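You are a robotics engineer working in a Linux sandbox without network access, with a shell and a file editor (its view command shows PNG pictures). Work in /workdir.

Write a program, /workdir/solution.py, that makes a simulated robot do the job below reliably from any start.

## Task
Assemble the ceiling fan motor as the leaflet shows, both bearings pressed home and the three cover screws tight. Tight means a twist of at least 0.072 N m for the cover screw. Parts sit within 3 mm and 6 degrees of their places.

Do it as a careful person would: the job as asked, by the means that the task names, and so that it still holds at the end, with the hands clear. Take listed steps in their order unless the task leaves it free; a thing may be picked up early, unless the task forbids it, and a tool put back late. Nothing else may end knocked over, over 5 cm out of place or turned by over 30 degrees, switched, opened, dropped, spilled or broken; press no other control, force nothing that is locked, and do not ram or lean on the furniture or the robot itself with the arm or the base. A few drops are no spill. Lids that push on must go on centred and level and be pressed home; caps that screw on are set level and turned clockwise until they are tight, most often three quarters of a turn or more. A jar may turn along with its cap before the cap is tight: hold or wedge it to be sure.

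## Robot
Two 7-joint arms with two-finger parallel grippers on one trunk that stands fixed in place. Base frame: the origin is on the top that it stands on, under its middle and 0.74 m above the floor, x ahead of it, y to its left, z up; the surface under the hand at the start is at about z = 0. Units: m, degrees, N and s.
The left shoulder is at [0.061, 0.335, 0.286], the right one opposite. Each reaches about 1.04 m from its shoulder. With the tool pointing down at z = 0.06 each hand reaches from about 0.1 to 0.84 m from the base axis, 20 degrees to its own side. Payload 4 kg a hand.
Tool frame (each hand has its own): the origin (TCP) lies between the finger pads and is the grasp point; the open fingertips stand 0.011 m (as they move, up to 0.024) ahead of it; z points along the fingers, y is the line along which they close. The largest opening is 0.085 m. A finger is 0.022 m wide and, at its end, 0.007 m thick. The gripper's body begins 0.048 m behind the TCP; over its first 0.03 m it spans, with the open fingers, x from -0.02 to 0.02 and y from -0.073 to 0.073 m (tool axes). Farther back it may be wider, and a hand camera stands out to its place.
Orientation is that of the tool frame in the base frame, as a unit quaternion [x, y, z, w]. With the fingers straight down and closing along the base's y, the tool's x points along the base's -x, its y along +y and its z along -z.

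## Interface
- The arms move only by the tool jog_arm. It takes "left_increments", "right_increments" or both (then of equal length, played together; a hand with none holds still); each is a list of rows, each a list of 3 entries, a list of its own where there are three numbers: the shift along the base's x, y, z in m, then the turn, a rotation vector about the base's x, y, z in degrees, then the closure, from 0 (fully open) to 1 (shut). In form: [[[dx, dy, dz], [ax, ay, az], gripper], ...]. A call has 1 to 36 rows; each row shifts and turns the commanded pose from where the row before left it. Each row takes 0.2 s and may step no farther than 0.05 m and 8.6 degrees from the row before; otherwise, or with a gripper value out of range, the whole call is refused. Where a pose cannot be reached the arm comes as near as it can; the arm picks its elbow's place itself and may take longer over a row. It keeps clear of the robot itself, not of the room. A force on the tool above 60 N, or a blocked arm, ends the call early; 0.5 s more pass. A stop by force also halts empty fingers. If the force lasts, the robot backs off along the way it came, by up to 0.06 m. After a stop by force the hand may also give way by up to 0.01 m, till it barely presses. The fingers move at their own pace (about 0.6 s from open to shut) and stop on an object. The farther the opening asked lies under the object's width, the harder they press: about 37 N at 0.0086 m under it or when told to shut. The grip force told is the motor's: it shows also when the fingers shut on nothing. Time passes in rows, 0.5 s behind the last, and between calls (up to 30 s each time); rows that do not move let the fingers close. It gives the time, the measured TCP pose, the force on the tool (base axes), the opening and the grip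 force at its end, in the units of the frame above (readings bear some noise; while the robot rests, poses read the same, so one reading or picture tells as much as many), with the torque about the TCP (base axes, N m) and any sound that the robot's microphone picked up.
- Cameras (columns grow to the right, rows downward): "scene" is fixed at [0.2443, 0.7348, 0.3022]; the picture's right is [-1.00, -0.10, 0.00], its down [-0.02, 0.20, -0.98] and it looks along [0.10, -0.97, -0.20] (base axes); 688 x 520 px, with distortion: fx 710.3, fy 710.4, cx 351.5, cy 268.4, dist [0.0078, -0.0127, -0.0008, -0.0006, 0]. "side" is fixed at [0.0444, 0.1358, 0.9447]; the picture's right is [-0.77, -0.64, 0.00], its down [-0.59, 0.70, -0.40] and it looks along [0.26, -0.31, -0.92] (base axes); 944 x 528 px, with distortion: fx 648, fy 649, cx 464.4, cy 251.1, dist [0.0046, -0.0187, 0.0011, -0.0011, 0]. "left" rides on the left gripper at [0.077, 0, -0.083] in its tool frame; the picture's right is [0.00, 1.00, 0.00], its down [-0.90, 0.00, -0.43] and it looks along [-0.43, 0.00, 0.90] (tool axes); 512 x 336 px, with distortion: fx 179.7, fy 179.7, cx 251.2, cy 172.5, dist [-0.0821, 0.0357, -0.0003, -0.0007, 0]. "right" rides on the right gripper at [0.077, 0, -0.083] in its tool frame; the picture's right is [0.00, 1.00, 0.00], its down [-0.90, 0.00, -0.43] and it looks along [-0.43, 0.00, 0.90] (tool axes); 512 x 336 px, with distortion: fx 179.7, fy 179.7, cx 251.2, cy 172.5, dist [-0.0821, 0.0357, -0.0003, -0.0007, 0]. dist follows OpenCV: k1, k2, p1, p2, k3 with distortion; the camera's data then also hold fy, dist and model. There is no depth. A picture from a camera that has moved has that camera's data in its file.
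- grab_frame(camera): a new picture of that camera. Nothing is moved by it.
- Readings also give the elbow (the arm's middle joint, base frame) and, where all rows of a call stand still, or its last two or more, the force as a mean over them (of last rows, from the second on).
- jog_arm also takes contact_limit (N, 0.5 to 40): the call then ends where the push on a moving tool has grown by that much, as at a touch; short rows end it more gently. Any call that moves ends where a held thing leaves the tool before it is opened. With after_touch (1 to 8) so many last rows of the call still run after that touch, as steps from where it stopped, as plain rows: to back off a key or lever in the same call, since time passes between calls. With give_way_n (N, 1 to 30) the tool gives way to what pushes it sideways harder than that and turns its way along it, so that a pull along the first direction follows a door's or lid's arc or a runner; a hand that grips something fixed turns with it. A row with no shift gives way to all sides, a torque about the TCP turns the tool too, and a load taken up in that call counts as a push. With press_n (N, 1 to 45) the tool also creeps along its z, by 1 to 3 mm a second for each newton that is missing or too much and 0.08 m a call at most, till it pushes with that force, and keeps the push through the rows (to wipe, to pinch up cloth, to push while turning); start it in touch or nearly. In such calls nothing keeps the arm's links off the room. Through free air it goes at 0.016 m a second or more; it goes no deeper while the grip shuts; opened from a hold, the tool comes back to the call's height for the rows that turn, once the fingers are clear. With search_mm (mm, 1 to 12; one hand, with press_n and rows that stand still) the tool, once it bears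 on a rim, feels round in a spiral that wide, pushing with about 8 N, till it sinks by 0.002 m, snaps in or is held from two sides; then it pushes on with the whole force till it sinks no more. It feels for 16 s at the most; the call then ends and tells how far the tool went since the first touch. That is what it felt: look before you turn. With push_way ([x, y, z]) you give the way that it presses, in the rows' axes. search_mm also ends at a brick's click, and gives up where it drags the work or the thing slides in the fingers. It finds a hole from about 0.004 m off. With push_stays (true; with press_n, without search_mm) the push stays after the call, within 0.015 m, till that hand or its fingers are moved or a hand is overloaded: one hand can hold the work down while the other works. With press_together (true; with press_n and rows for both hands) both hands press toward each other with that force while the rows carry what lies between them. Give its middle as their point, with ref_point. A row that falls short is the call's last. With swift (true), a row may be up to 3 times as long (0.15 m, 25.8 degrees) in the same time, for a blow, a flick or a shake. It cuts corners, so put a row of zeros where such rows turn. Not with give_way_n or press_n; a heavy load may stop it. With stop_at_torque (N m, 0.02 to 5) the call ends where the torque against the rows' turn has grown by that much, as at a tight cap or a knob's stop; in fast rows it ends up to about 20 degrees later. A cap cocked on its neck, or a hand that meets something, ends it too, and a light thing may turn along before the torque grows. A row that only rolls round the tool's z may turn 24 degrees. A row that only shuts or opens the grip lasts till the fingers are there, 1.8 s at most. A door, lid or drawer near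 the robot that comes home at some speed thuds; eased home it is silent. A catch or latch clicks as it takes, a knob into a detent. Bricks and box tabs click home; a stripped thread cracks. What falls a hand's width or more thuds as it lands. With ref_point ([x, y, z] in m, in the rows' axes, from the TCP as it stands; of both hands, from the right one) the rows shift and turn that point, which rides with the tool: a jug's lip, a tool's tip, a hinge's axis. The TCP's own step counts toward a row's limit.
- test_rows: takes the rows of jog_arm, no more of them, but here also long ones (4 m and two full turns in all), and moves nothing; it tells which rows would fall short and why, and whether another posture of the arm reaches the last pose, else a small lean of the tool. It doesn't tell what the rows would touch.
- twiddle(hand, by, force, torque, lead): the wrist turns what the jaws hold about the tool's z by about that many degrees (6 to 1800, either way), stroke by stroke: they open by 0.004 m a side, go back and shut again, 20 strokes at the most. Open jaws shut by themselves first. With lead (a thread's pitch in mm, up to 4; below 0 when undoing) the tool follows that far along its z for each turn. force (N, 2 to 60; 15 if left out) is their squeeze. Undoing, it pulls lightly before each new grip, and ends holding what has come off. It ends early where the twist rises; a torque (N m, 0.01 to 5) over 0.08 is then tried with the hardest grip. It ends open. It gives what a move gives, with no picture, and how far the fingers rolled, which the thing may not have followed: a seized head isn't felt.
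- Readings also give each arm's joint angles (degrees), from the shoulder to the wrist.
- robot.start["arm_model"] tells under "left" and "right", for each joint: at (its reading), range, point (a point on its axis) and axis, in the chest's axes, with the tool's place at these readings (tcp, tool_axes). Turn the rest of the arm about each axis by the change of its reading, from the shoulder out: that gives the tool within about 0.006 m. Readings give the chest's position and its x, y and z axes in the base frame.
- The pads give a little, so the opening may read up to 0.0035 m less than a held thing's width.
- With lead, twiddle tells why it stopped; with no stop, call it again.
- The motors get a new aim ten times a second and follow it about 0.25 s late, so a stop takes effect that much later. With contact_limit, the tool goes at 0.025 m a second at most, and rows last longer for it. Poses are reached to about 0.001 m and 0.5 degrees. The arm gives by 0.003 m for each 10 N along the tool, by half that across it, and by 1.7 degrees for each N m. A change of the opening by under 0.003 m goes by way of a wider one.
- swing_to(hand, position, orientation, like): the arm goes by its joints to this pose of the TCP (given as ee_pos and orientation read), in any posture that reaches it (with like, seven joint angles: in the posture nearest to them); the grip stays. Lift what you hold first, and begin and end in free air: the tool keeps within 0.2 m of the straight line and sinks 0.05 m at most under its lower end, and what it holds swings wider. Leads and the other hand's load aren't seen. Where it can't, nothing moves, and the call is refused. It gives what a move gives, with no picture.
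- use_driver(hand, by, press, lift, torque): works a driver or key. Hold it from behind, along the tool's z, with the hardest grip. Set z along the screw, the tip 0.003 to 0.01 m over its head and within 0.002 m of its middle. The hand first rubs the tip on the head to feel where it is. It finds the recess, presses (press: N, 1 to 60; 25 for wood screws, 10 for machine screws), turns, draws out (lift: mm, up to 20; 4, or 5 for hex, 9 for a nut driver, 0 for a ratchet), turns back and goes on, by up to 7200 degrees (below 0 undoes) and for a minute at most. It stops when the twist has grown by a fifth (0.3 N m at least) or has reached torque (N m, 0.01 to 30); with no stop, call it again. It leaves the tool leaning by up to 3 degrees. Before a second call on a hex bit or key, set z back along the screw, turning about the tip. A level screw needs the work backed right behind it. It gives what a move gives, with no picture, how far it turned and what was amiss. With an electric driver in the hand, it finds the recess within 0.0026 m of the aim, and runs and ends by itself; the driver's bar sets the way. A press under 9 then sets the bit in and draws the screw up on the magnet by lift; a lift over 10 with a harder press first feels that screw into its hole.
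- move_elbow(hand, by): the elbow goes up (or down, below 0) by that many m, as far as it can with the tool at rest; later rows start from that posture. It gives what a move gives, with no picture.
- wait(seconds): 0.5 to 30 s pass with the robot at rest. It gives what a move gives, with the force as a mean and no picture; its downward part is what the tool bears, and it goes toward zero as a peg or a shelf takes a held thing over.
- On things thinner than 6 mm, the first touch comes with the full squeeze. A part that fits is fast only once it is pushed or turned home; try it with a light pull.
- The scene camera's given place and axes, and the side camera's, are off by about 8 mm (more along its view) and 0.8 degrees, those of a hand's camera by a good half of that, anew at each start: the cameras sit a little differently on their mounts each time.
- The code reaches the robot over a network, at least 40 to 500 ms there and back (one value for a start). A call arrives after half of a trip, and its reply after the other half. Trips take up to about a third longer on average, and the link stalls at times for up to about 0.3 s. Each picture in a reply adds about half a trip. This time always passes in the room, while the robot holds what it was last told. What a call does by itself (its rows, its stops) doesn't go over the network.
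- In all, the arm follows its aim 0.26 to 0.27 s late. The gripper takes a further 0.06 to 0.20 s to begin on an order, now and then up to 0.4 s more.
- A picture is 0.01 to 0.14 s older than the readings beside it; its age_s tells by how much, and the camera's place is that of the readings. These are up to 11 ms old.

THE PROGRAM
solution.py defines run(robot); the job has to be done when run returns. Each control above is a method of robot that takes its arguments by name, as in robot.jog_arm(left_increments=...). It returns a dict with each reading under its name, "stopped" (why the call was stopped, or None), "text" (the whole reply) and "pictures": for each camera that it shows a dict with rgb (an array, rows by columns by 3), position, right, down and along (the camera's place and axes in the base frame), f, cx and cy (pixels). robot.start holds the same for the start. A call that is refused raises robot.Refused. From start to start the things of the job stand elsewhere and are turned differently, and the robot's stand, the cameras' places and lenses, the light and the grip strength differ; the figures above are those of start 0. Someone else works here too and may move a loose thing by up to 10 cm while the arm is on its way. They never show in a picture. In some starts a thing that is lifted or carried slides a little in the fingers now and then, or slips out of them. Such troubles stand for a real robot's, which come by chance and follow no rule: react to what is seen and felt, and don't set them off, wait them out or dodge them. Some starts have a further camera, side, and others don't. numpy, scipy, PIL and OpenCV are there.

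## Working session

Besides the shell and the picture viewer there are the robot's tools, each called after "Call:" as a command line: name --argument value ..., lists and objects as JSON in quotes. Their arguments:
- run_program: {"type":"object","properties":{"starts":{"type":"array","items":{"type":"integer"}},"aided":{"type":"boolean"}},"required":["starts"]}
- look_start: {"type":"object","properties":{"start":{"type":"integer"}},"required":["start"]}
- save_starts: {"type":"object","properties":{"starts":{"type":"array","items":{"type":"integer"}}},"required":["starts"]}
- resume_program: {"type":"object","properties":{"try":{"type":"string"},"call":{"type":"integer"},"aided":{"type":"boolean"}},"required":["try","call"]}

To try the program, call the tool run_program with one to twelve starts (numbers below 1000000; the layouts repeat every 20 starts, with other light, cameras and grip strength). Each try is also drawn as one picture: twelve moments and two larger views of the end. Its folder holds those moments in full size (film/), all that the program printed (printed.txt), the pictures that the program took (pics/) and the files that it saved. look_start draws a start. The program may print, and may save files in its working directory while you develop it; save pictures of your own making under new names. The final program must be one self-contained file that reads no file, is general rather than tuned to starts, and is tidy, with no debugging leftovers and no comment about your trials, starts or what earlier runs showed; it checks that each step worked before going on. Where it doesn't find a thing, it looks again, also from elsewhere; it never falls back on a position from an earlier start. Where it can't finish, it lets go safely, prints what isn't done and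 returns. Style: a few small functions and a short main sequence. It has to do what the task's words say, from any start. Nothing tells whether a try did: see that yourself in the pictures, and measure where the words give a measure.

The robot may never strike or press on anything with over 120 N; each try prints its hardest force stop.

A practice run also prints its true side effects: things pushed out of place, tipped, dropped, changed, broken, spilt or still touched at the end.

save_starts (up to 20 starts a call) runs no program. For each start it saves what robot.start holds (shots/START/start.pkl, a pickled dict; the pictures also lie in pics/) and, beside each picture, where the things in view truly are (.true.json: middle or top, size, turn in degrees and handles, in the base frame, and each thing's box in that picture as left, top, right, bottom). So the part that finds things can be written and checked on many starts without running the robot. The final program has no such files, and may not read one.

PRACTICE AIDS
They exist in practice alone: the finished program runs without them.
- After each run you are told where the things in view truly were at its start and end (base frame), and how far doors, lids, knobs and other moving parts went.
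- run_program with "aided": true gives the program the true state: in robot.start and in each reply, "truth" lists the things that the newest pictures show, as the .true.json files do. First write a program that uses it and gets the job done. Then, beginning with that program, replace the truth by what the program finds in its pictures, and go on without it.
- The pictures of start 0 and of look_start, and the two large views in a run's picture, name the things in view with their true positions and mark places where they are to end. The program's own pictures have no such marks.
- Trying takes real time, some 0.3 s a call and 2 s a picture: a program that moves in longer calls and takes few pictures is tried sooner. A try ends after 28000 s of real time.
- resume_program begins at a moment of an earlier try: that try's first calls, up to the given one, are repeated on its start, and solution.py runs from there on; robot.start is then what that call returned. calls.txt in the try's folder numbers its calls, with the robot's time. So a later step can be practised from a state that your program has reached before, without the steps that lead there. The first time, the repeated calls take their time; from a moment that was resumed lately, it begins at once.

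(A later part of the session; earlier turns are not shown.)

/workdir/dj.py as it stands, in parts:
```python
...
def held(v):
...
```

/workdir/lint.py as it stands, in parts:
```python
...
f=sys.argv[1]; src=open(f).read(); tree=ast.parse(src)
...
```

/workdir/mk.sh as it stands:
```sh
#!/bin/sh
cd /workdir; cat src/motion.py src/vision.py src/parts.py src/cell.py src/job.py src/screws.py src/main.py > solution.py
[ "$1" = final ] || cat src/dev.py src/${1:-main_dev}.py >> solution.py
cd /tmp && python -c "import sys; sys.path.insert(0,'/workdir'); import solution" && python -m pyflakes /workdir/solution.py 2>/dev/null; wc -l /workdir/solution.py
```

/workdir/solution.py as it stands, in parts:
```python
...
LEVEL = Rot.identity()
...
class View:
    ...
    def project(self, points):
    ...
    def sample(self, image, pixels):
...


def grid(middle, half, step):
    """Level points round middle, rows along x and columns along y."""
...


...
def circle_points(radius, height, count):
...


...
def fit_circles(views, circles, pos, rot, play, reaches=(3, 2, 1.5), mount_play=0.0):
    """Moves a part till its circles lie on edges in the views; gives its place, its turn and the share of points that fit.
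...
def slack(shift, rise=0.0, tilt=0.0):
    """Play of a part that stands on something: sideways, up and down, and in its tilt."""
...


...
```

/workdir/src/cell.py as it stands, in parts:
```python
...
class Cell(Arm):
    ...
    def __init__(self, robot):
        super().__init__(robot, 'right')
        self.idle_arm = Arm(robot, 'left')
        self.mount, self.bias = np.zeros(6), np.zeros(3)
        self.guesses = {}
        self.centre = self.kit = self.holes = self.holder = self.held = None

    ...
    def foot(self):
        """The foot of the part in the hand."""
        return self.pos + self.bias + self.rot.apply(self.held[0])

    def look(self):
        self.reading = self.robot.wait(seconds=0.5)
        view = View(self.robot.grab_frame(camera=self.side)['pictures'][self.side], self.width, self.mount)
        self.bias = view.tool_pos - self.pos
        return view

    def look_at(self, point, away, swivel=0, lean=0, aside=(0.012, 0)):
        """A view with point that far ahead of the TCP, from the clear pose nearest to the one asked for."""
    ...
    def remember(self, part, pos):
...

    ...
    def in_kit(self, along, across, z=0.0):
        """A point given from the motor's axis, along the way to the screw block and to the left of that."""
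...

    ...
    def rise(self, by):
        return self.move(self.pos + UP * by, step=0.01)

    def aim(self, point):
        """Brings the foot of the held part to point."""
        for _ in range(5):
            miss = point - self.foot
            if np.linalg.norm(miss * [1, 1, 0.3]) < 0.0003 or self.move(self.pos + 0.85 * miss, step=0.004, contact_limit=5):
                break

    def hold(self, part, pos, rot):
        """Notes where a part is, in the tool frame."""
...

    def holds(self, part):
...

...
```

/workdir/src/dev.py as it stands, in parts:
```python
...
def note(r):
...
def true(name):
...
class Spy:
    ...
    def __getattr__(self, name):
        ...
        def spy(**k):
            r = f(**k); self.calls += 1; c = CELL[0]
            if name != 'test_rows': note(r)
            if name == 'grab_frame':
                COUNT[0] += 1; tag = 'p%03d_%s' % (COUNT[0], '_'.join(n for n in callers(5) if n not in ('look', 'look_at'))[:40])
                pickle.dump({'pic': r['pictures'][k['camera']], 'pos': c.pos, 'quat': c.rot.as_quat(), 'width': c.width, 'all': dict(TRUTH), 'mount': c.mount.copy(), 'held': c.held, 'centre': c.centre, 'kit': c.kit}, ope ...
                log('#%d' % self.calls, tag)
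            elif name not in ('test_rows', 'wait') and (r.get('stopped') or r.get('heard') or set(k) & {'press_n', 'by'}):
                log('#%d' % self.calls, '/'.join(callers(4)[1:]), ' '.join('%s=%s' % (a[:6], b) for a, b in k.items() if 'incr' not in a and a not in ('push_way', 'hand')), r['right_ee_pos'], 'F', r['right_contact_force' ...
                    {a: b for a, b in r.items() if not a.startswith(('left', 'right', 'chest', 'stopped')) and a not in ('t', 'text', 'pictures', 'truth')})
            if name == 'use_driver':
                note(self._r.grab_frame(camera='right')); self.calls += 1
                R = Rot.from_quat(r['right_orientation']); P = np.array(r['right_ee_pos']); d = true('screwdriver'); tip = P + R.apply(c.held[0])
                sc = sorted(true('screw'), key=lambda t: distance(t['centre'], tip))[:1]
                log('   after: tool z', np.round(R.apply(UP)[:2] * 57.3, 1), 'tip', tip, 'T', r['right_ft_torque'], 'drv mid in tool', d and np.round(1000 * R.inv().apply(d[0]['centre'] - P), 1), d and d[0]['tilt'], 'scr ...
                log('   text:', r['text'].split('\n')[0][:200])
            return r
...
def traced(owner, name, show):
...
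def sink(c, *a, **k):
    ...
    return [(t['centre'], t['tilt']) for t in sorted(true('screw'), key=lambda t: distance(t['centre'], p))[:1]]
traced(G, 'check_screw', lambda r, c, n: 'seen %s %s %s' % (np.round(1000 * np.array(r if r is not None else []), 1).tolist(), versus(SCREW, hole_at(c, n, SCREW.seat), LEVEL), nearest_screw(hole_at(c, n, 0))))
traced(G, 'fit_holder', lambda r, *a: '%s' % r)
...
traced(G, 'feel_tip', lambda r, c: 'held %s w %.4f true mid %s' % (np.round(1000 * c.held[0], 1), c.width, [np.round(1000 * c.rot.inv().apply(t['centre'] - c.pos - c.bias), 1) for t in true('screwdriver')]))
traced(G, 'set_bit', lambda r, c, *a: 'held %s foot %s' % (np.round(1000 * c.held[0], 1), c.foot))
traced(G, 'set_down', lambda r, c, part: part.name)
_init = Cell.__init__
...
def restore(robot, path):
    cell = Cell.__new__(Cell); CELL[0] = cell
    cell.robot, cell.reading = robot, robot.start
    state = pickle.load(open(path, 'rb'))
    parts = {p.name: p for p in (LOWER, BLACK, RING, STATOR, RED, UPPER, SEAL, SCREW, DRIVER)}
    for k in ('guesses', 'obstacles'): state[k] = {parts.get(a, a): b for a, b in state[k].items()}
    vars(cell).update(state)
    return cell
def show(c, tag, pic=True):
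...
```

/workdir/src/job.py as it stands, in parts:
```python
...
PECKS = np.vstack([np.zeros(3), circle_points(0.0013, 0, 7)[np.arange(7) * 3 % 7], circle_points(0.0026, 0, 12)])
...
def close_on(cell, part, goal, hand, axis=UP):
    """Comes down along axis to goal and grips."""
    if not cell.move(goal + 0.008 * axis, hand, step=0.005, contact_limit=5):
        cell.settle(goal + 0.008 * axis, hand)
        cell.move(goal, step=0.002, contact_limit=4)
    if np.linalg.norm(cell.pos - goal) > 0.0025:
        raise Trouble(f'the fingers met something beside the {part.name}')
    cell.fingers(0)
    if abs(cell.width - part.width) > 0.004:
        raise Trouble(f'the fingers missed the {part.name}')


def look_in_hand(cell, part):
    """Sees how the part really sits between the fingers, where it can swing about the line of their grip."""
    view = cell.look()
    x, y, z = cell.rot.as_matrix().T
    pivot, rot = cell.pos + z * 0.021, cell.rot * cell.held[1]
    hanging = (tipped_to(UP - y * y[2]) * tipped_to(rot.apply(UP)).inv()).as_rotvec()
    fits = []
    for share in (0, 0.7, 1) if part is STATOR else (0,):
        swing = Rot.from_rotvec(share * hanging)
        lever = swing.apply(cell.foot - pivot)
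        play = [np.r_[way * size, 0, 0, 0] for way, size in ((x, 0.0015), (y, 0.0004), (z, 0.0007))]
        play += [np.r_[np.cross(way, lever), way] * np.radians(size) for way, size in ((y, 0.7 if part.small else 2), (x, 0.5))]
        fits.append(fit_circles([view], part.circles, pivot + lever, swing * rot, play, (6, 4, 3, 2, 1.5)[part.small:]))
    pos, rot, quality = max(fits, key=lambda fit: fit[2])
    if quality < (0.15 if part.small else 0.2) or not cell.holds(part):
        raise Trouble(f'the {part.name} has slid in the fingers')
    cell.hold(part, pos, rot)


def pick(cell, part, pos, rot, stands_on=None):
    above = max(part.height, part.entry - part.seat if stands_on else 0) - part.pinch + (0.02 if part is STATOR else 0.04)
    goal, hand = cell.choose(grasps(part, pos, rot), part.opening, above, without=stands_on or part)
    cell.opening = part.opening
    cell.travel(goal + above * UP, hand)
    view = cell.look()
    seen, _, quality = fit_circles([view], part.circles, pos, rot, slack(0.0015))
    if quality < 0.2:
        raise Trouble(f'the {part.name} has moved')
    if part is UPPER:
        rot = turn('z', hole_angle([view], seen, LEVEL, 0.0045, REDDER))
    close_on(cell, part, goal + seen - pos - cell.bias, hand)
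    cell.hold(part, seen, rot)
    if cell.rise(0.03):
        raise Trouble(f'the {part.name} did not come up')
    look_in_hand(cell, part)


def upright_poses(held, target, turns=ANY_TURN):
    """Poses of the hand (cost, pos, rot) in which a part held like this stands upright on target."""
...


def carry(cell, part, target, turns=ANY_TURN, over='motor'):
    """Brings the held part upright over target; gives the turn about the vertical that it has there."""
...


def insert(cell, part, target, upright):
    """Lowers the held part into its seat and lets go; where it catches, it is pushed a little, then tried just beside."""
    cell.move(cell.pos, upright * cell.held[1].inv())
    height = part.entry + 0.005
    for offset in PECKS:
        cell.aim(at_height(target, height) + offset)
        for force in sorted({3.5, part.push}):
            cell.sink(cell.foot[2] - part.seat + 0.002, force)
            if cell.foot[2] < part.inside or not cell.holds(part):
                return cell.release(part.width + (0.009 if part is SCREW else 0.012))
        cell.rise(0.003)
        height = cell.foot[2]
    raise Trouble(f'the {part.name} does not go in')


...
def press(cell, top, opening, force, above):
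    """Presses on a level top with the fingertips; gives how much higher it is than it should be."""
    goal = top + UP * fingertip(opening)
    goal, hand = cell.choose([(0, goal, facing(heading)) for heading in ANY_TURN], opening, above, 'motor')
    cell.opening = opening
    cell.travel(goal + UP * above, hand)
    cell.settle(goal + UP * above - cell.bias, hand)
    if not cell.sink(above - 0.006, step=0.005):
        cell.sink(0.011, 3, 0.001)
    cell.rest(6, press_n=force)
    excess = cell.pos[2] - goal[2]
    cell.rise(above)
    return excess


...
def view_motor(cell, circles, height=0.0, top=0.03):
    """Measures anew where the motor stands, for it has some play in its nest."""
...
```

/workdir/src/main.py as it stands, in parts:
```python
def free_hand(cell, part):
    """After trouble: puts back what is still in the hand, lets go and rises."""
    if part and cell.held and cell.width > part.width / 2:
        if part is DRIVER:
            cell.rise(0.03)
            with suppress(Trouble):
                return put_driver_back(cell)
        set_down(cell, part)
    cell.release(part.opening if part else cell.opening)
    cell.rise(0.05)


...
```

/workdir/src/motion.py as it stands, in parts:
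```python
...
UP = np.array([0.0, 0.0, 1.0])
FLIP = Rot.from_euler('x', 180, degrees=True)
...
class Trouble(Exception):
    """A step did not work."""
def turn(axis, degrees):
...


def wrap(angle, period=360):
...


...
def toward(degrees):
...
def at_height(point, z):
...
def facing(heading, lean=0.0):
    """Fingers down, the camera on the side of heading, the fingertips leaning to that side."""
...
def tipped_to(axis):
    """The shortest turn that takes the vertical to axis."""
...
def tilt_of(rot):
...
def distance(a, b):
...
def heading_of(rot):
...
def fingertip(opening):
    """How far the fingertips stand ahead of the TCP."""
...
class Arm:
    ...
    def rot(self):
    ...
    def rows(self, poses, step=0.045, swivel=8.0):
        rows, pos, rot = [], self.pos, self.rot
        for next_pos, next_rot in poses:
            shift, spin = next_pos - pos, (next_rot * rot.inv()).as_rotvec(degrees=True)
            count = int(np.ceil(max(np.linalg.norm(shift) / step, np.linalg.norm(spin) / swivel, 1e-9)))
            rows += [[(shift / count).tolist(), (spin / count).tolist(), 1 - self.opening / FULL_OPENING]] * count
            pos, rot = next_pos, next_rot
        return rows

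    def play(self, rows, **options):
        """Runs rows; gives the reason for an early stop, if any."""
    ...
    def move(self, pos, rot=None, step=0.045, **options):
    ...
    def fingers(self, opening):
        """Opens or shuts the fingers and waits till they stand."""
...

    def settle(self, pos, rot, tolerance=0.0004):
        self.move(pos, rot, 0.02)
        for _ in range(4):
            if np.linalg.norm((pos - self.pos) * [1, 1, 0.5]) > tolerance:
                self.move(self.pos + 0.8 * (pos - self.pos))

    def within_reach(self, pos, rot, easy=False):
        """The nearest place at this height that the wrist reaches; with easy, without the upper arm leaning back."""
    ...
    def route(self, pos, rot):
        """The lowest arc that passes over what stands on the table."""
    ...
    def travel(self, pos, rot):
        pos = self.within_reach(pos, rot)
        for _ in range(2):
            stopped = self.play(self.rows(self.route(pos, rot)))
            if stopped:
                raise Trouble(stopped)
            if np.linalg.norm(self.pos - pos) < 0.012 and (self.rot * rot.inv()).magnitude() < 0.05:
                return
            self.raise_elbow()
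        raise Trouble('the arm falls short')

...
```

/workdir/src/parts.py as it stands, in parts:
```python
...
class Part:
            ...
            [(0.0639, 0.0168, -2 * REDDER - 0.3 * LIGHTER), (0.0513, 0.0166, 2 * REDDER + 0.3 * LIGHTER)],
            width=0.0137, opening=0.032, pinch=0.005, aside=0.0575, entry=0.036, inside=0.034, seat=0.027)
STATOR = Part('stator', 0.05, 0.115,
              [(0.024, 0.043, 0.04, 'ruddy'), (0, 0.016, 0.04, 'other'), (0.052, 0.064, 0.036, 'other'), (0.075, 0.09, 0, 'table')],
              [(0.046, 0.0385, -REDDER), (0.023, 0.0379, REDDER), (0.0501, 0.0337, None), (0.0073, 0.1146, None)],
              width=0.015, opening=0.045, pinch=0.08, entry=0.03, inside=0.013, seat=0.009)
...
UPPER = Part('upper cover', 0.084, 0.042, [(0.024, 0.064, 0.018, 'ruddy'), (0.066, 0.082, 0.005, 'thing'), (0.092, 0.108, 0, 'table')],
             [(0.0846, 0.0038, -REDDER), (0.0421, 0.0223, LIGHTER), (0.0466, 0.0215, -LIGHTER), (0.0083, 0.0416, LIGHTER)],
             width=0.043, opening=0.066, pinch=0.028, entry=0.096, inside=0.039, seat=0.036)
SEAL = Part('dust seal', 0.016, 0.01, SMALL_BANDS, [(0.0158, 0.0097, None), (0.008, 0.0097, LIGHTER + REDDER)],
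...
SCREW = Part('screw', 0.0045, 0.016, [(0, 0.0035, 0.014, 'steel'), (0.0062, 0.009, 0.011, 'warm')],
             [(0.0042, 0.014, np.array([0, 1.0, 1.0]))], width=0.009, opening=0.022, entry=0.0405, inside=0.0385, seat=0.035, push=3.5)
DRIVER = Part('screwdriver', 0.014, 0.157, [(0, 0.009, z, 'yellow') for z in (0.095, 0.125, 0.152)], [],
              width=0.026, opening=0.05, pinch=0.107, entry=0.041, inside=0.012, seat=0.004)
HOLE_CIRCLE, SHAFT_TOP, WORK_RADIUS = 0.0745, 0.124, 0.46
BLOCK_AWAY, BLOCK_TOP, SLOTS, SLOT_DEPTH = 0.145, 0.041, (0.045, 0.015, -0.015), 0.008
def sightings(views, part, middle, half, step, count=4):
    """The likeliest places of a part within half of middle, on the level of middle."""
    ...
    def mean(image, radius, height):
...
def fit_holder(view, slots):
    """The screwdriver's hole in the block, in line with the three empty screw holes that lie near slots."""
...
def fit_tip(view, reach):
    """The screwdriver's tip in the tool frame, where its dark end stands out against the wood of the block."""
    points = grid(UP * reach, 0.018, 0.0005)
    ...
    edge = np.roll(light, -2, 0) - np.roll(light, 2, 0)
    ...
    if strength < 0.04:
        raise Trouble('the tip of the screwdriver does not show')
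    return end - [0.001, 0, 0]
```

```bash
cd /workdir && python - <<'EOF'
import re
def sub(path, old, new, count=1):
    s = open(path).read()
    assert old in s, (path, old)
    open(path, 'w').write(s.replace(old, new, count))

# motion
sub('src/motion.py', '''    def settle(self, pos, rot, tolerance=0.0004):
        self.move(pos, rot, 0.02)
        for _ in range(4):
            if np.linalg.norm((pos - self.pos) * [1, 1, 0.5]) > tolerance:
                self.move(self.pos + 0.8 * (pos - self.pos))

''', '')
sub('src/motion.py', "stopped = self.play(self.rows(self.route(pos, rot)))", "stopped = self.play(self.rows(self.route(pos, rot), 0.021 if len(self.load) else 0.045))")

# cell
sub('src/cell.py', "self.mount, self.bias = np.zeros(6), np.zeros(3)", "self.mount, self.bias, self.looks = np.zeros(6), np.zeros(3), 0")
sub('src/cell.py', '''        """The foot of the part in the hand."""
        return self.pos + self.bias + self.rot.apply(self.held[0])''', '''        """The foot of the part in the hand, or the TCP of the empty hand, as the camera would place it."""
        return self.pos + self.bias + (self.rot.apply(self.held[0]) if self.held else 0)''')
sub('src/cell.py', "        self.bias = view.tool_pos - self.pos\n", "        self.looks += 1\n        self.bias = self.bias + (view.tool_pos - self.pos - self.bias) / min(self.looks, 8)\n")
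sub('src/cell.py', "return self.move(self.pos + UP * by, step=0.01)", "return self.move(self.pos + UP * by, step=0.004 if self.held else 0.01)")
sub('src/cell.py', '''        """Brings the foot of the held part to point."""
        for _ in range(5):
            miss = point - self.foot
            if np.linalg.norm(miss * [1, 1, 0.3]) < 0.0003 or self.move(self.pos + 0.85 * miss, step=0.004, contact_limit=5):
                break
''', '''        """Brings the foot to point; tells whether it met something on the way."""
        for _ in range(5):
            miss = point - self.foot
            if np.linalg.norm(miss * [1, 1, 0.5]) < 0.0003:
                break
            if self.move(self.pos + 0.85 * miss, step=0.003, contact_limit=5):
                return True
        return False
''')

# parts
sub('src/parts.py', "pinch=0.005, aside=0.0575, entry=0.036, inside=0.034", "pinch=0.0015, aside=0.0575, entry=0.036, inside=0.0357")
sub('src/parts.py', "inside=0.0385", "inside=0.039")
sub('src/parts.py', "entry=0.041, inside=0.012, seat=0.004", "entry=0.041, inside=0.037, seat=0.004")
sub('src/parts.py', "return end - [0.001, 0, 0]", "return end - [0.001, 0.0006, 0]")

# job
sub('src/job.py', '''    if not cell.move(goal + 0.008 * axis, hand, step=0.005, contact_limit=5):
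        cell.settle(goal + 0.008 * axis, hand)
        cell.move(goal, step=0.002, contact_limit=4)
    if np.linalg.norm(cell.pos - goal) > 0.0025:''', '''    if not cell.move(goal - cell.bias + 0.008 * axis, hand, step=0.005, contact_limit=5) and not cell.aim(goal + 0.008 * axis):
        cell.aim(goal)
    if np.linalg.norm(cell.foot - goal) > 0.0025:''')
sub('src/job.py', "close_on(cell, part, goal + seen - pos - cell.bias, hand)", "close_on(cell, part, goal + seen - pos, hand)")
sub('src/job.py', '''    for offset in PECKS:
''', '''    for offset in PECKS[:14 if part in (SCREW, DRIVER) else 6]:
''')
sub('src/job.py', '''    look_in_hand(cell, part)
    insert(cell, part, target, upright)
''', '''    look_in_hand(cell, part)
    if part is not STATOR and tilt_of(cell.rot * cell.held[1]) > 7:
        raise Trouble(f'the {part.name} has turned in the fingers')
    insert(cell, part, target, upright)
''')
sub('src/job.py', "    cell.settle(goal + UP * above - cell.bias, hand)\n", "    cell.aim(goal + UP * above)\n")
EOF
cat > src/screws.py <<'EOF'


FLANGE_TOP = 0.0405
DEEPEST_RECESS, TIGHT_RECESS, LOOSE_RECESS = 0.0425, 0.0458, 0.0496
PROBES = np.vstack([np.zeros((2, 3)), circle_points(0.0022, 0, 6)[[0, 2, 4, 1, 3, 5]], circle_points(0.004, 0, 10)])
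STROKE_START, TIGHT_TWIST = 135, 0.12


def hole_at(cell, number, z):
    """One of the three screw holes; the first faces away from the screw block."""
    return at_height(cell.centre, z) + HOLE_CIRCLE * toward(cell.holes + 120 * number)


def find_screw(cell):
    """The foot of the screw in the block that is farthest from the screwdriver."""
    cell.travel(cell.in_kit(BLOCK_AWAY, 0.02, 0.21), facing(cell.kit + 90 + cell.variation / 2))
    view = cell.look()
    for slot in SLOTS:
        for guess in sightings([view], SCREW, cell.in_kit(BLOCK_AWAY, slot, BLOCK_TOP - SLOT_DEPTH), 0.011, 0.0005, 6):
            foot, _, quality = fit_circles([view], SCREW.circles, guess, LEVEL, slack(0.001), (2, 1.5, 1.5))
            if quality > 0.45:
                cell.guesses[SCREW] = foot
                return foot
    raise Trouble('no screw is to be seen in the block')


def pinch_screw(cell, foot, hand, along):
    """Takes a standing screw by its head, which comes to lie that far along the fingertips, and draws it out."""
    goal, back = foot + UP * 0.014 - hand.apply([along, 0, 0.0213]), -hand.apply(UP)
    cell.opening = SCREW.opening
    cell.move(goal + 0.025 * back, hand)
    close_on(cell, SCREW, goal, hand, back)
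    cell.hold(SCREW, foot, LEVEL)
    cell.held = cell.held[0] * [1, 0, 1], cell.held[1]
    if cell.rise(0.014) or cell.move(cell.pos + 0.1 * back, step=0.02) or not cell.holds(SCREW):
        raise Trouble('the screw did not come up')


def check_screw(cell, number):
    """A screw in its hole shows as a grey head over the brown cover."""
    view, points = cell.look(), grid(hole_at(cell, number, SCREW.seat + 0.014), 0.01, 0.0005)
    grey = gaussian_filter(view.sample(view.classes['grey'], view.project(points)), 4)[14:-14, 14:-14].max()
    if grey < 0.6:
        raise Trouble('the screw does not stand in its hole')
    return grey


def set_screw(cell, number):
    """The hand leans off the driver and then off the dome; at the first hole, which may lie close to the shoulder, it leans in."""
    lean, along, swivel = (-15, 0.004, 0) if number else (-4, 0.006, 180)
    foot, hand = find_screw(cell), facing(cell.kit + 90, lean)
    cell.move(foot - hand.apply([along, 0, 0.165]), hand)
    pinch_screw(cell, foot, hand, along)
    upright = carry(cell, SCREW, hole_at(cell, number, SCREW.seat), [cell.holes + 120 * number + swivel - cell.kit - 90])
    cell.look()
    insert(cell, SCREW, hole_at(cell, number, 0), upright)
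    cell.rise(0.03)
    check_screw(cell, number)


def note_tip(cell, tip):
    """Notes the held driver's tip in the tool frame; its axis runs from there through the TCP."""
    cell.held = tip, tipped_to(tip) * FLIP


def take_driver(cell):
    """Grips the driver upright over its hole and draws it out."""
    hand = facing(cell.kit)
    cell.opening = DRIVER.opening
    cell.travel(cell.in_kit(BLOCK_AWAY, 0.0, 0.22), facing(cell.kit + cell.variation / 2))
    cell.holder = fit_holder(cell.look(), [cell.in_kit(BLOCK_AWAY, slot, BLOCK_TOP) for slot in SLOTS])
    foot = at_height(cell.holder, DRIVER.seat)
    goal = foot + UP * (DRIVER.pinch + fingertip(DRIVER.width))
    cell.move(goal + UP * 0.07, hand)
    close_on(cell, DRIVER, goal, hand)
    cell.hold(DRIVER, foot, LEVEL)
    note_tip(cell, cell.held[0])
    if cell.rise(0.075):
        raise Trouble('the screwdriver did not come up')


def touch(cell, level):
    """Sinks the driver onto a surface of that height; notes and gives how much farther ahead its tip is than thought."""
    if not cell.sink(cell.foot[2] - level + 0.025, 3, 0.002) or not cell.holds(DRIVER):
        raise Trouble('the screwdriver touches nothing')
    farther = cell.foot[2] - level - 0.0003
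    note_tip(cell, cell.held[0] + UP * farther)
    return farther


def feel_tip(cell):
    """Measures where the held driver's tip is: how far ahead by a touch on the block, the rest from a picture."""
    carry(cell, DRIVER, cell.holder + 0.018 * toward(cell.kit + 90) + 0.003 * toward(cell.kit), [cell.kit], 'block')
    touch(cell, BLOCK_TOP)
    cell.rise(0.012)
    note_tip(cell, fit_tip(cell.look(), cell.held[0][2]))


def put_driver_back(cell):
    feel_tip(cell)
    cell.move(cell.pos + at_height(cell.holder - cell.foot, 0), step=0.006)
    insert(cell, DRIVER, cell.holder, turn('z', cell.kit))
    cell.fingers(DRIVER.opening)
    cell.rise(0.07)
    cell.remember(DRIVER, cell.holder)


def roll(cell, degrees, count, **options):
    """Turns the driver clockwise in count rows, giving way to the side force on its tip."""
    about_x, about_y, _ = cell.reading[cell.side + '_ft_torque']
    shift = 0.004 * np.array([-about_y, about_x, 0])
    return cell.play([[(shift / count).tolist(), [0, 0, -degrees / count], 1]] * count, **options)


def stroke(cell, recess):
    """Winds the wrist back, sets the bit in and turns it by three quarters, unless it misses or the twist rises.

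    Gives where the tip and the hand were on the way, and whether the twist rose.
    """
    azimuth = cell.azimuth(recess)
    headings = azimuth + np.linspace(wrap(heading_of(cell.rot) - azimuth), STROKE_START, 4)[1:]
    cell.play(cell.rows([pose[1:] for pose in upright_poses(cell.held, recess + UP * 0.007 - cell.bias, headings)], 0.006, 8.4))
    cell.aim(recess + UP * 0.005)
    cell.sink(0.012, 3)
    track, rose = [(cell.foot, cell.rot)], None
    for leeway in (0.0035, 0.0015, 0.0015):
        if rose or not DEEPEST_RECESS < cell.foot[2] < recess[2] + leeway:
            break
        rose = roll(cell, 90, 11, press_n=4, stop_at_torque=0.09)
        track.append((cell.foot, cell.rot))
    return track, rose


def snug(cell):
    """Turns on in small steps; tells whether the twist came up to tight and stayed there."""
    twists = [0.0]
    for _ in range(8):
        roll(cell, 4, 2, press_n=10)
        twists.append(cell.reading[cell.side + '_ft_torque'][2])
        if min(twists[-2:]) > TIGHT_TWIST:
            return True
    return False


def recentre(cell, track):
    """Over a whole stroke the supposed tip circles round the recess by as much as it is off; gives the recess."""
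    middle = np.mean([foot for foot, _ in track], 0)
    if len(track) == 4:
        note_tip(cell, cell.held[0] + np.mean([rot.inv().apply(at_height(middle - foot, 0)) for foot, rot in track], 0))
    return middle


def slid_by(cell, number, recess):
    """How far the driver has slid ahead in the fingers, by a touch on the cover beside the screw."""
    cell.rise(0.006)
    cell.move(cell.pos + 0.012 * toward(cell.holes + 120 * number + 90) + at_height(recess - cell.foot, 0), step=0.006)
    farther = touch(cell, FLANGE_TOP)
    cell.rise(0.017)
    return farther


def tighten(cell, number):
    """Drives a screw stroke by stroke; where a stroke takes it no deeper, the bit is set in just beside."""
    if not cell.holds(DRIVER):
        view_motor(cell, UPPER.circles, UPPER.seat, 0.075)
        take_driver(cell)
        feel_tip(cell)
    recess, misses = hole_at(cell, number, LOOSE_RECESS), 0
    carry(cell, DRIVER, recess, [cell.azimuth(recess) + STROKE_START - 15])
    while misses < len(PROBES):
        if not cell.holds(DRIVER) or cell.held[0][2] > 0.15 or np.hypot(*cell.held[0][:2]) > 0.007:
            raise Trouble('the screwdriver has slid in the fingers')
        track, rose = stroke(cell, recess + PROBES[misses])
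        depth = cell.foot[2]
        tight = rose and depth < TIGHT_RECESS and snug(cell)
        cell.rise(0.007)
        if tight:
            return
        if abs(depth - recess[2]) > 0.0015 and misses % 4 == 0:
            depth -= slid_by(cell, number, recess)
        if len(track) > 1 and DEEPEST_RECESS < depth < recess[2] - 0.0002:
            recess, misses = at_height(recentre(cell, track), depth), 0
        else:
            misses += 1
    raise Trouble('the bit does not turn the screw')


def return_driver(cell):
    if cell.holds(DRIVER):
        put_driver_back(cell)
    views = [cell.look_at(at_height(cell.holder, 0.12), 0.1, swivel, -10) for swivel in (-45, 45)]
    if not sightings(views, DRIVER, at_height(cell.holder, DRIVER.seat), 0.012, 0.002, 1):
        raise Trouble('the screwdriver does not stand in its hole')
EOF
python - <<'EOF'
def sub(path, old, new, count=1):
    s = open(path).read()
    assert old in s, (path, old)
    open(path, 'w').write(s.replace(old, new, count))
sub('/workdir/src/main.py', '''        if part is DRIVER:
            cell.rise(0.03)
''', '''        for _ in range(3 if part is DRIVER else 0):
            cell.rise(0.03)
''')
p='/workdir/src/dev.py'
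sub(p, '''traced(G, 'check_screw', lambda r, c, n: 'seen %s %s %s' % (np.round(1000 * np.array(r if r is not None else []), 1).tolist(), ''', '''traced(G, 'check_screw', lambda r, c, n: 'seen %.2f %s %s' % (r, ''')
sub(p, '''traced(G, 'set_bit', lambda r, c, *a: 'held %s foot %s' % (np.round(1000 * c.held[0], 1), c.foot))
''', '''def peek(c):
    if not c.robot.start.get('truth'): return ''
    note(c.robot._r.grab_frame(camera='right')); c.robot.calls += 1
    d = true('screwdriver'); sc = sorted(true('screw'), key=lambda t: distance(t['centre'], c.foot))[:1]
    return 'mid %s screw %s' % (d and np.round(1000 * c.rot.inv().apply(d[0]['centre'] - c.pos - c.bias), 1), [(np.round(1000 * (t['centre'] - at_height(c.foot, 0))).tolist(), t['yaw'], t['tilt']) for t in sc])
traced(G, 'stroke', lambda r, c, p: 'z %s off %s rose %d tip %s j7 %d %s' % (np.round([1000 * f[2] for f, _ in r[0]], 1), np.round(1000 * (np.mean([f for f, _ in r[0]], 0) - p)[:2], 1), bool(r[1]), np.round(1000 * c.held[0], 1), c.reading['right_joint angles'][6], peek(c)))
traced(G, 'snug', lambda r, c: '%s T %s %s' % (r, c.reading['right_ft_torque'], peek(c)))
traced(G, 'touch', lambda r, c, l: '%.1f' % (1000 * r))
traced(G, 'close_on', lambda r, c, part, goal, *a: '%s miss %s w %.4f grip %s' % (part.name, np.round(1000 * (c.foot - goal), 1), c.width, c.reading['right_grip_force']))
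''')
sub(p, "r['right_contact_force'], 'w',", "r['right_contact_force'], 'T', r['right_ft_torque'], 'w',")
s=open(p).read()
a=s.index("            if name == 'use_driver':"); b=s.index("            return r\n        return spy")
s=s[:a]+s[b:]
s=s.replace("    vars(cell).update(state)\n","    cell.looks = 8; vars(cell).update(state)\n")
open(p,'w').write(s)
EOF
./mk.sh && python lint.py solution.py
```

```text
1331 /workdir/solution.py
unused local rot in straight
unused local without in posts
unused local .0 in genexpr
unused local .0 in genexpr
unused local .0 in genexpr
unused local self in sample
unused local .0 in genexpr
unused local .0 in genexpr
unused local .0 in genexpr
unused local p in misses
unused local r in misses
unused local .0 in genexpr
unused local .0 in genexpr
unused local .0 in genexpr
unused local pos in hole_angle
unused local rot in hole_angle
unused local height in hole_angle
unused local away in look_at
unused local aside in look_at
unused local rot in look_at
unused local held in upright_poses
unused local target in upright_poses
unused local top in view_motor
unused local .0 in genexpr
unused local .0 in genexpr
unused local name in true
unused local .0 in genexpr
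unused local .0 in genexpr
unused local v in lambda
unused local c in lambda
unused local a in lambda
unused local k in lambda
unused local c in lambda
unused local r in lambda
unused local r in lambda
unused local a in lambda
unused local k in lambda
unused local r in lambda
unused local c in lambda
unused local t in lambda
unused local u in lambda
unused local a in lambda
unused local k in lambda
unused local r in lambda
unused local a in lambda
unused local k in lambda
unused local a in lambda
unused local r in lambda
unused local r in lambda
unused local c in lambda
unused local r in lambda
unused local a in lambda
unused local a in lambda
unused local r in lambda
unused local r in lambda
unused local c in lambda
unused local l in lambda
unused local r in lambda
unused local a in lambda
unused local r in lambda
unused local c in lambda
unused local parts in restore
unused globals ['functools', 'partial', 'restore', 'set_screw', 'show', 'tighten']
```

```bash
cd /workdir && python - <<'EOF'
def sub(path, old, new, count=1):
    s = open(path).read()
    assert old in s, (path, old)
    open(path, 'w').write(s.replace(old, new, count))
p='src/screws.py'
sub(p, '''    carry(cell, DRIVER, recess, [cell.azimuth(recess) + STROKE_START - 15])
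    while misses < len(PROBES):
''', '''    carry(cell, DRIVER, recess)
    for _ in range(50):
''')
sub(p, '''        cell.rise(0.007)
        if tight:
            return
        if abs(depth - recess[2]) > 0.0015 and misses % 4 == 0:
            depth -= slid_by(cell, number, recess)
        if len(track) > 1 and DEEPEST_RECESS < depth < recess[2] - 0.0002:
            recess, misses = at_height(recentre(cell, track), depth), 0
        else:
            misses += 1
''', '''        cell.rise(0.007 + max(recess[2] - depth, 0))
        if tight:
            return
        slid = slid_by(cell, number, recess) if abs(depth - recess[2]) > 0.0017 and misses % 4 == 0 else 0
        if len(track) > 1 and DEEPEST_RECESS < depth - slid < recess[2] - 0.0002:
            recess, misses = at_height(recentre(cell, track), depth - slid), 0
        elif abs(slid) < 0.0012:
            misses += 1
        if misses == len(PROBES):
            break
''')
EOF
./mk.sh
```

```text
1332 /workdir/solution.py
```

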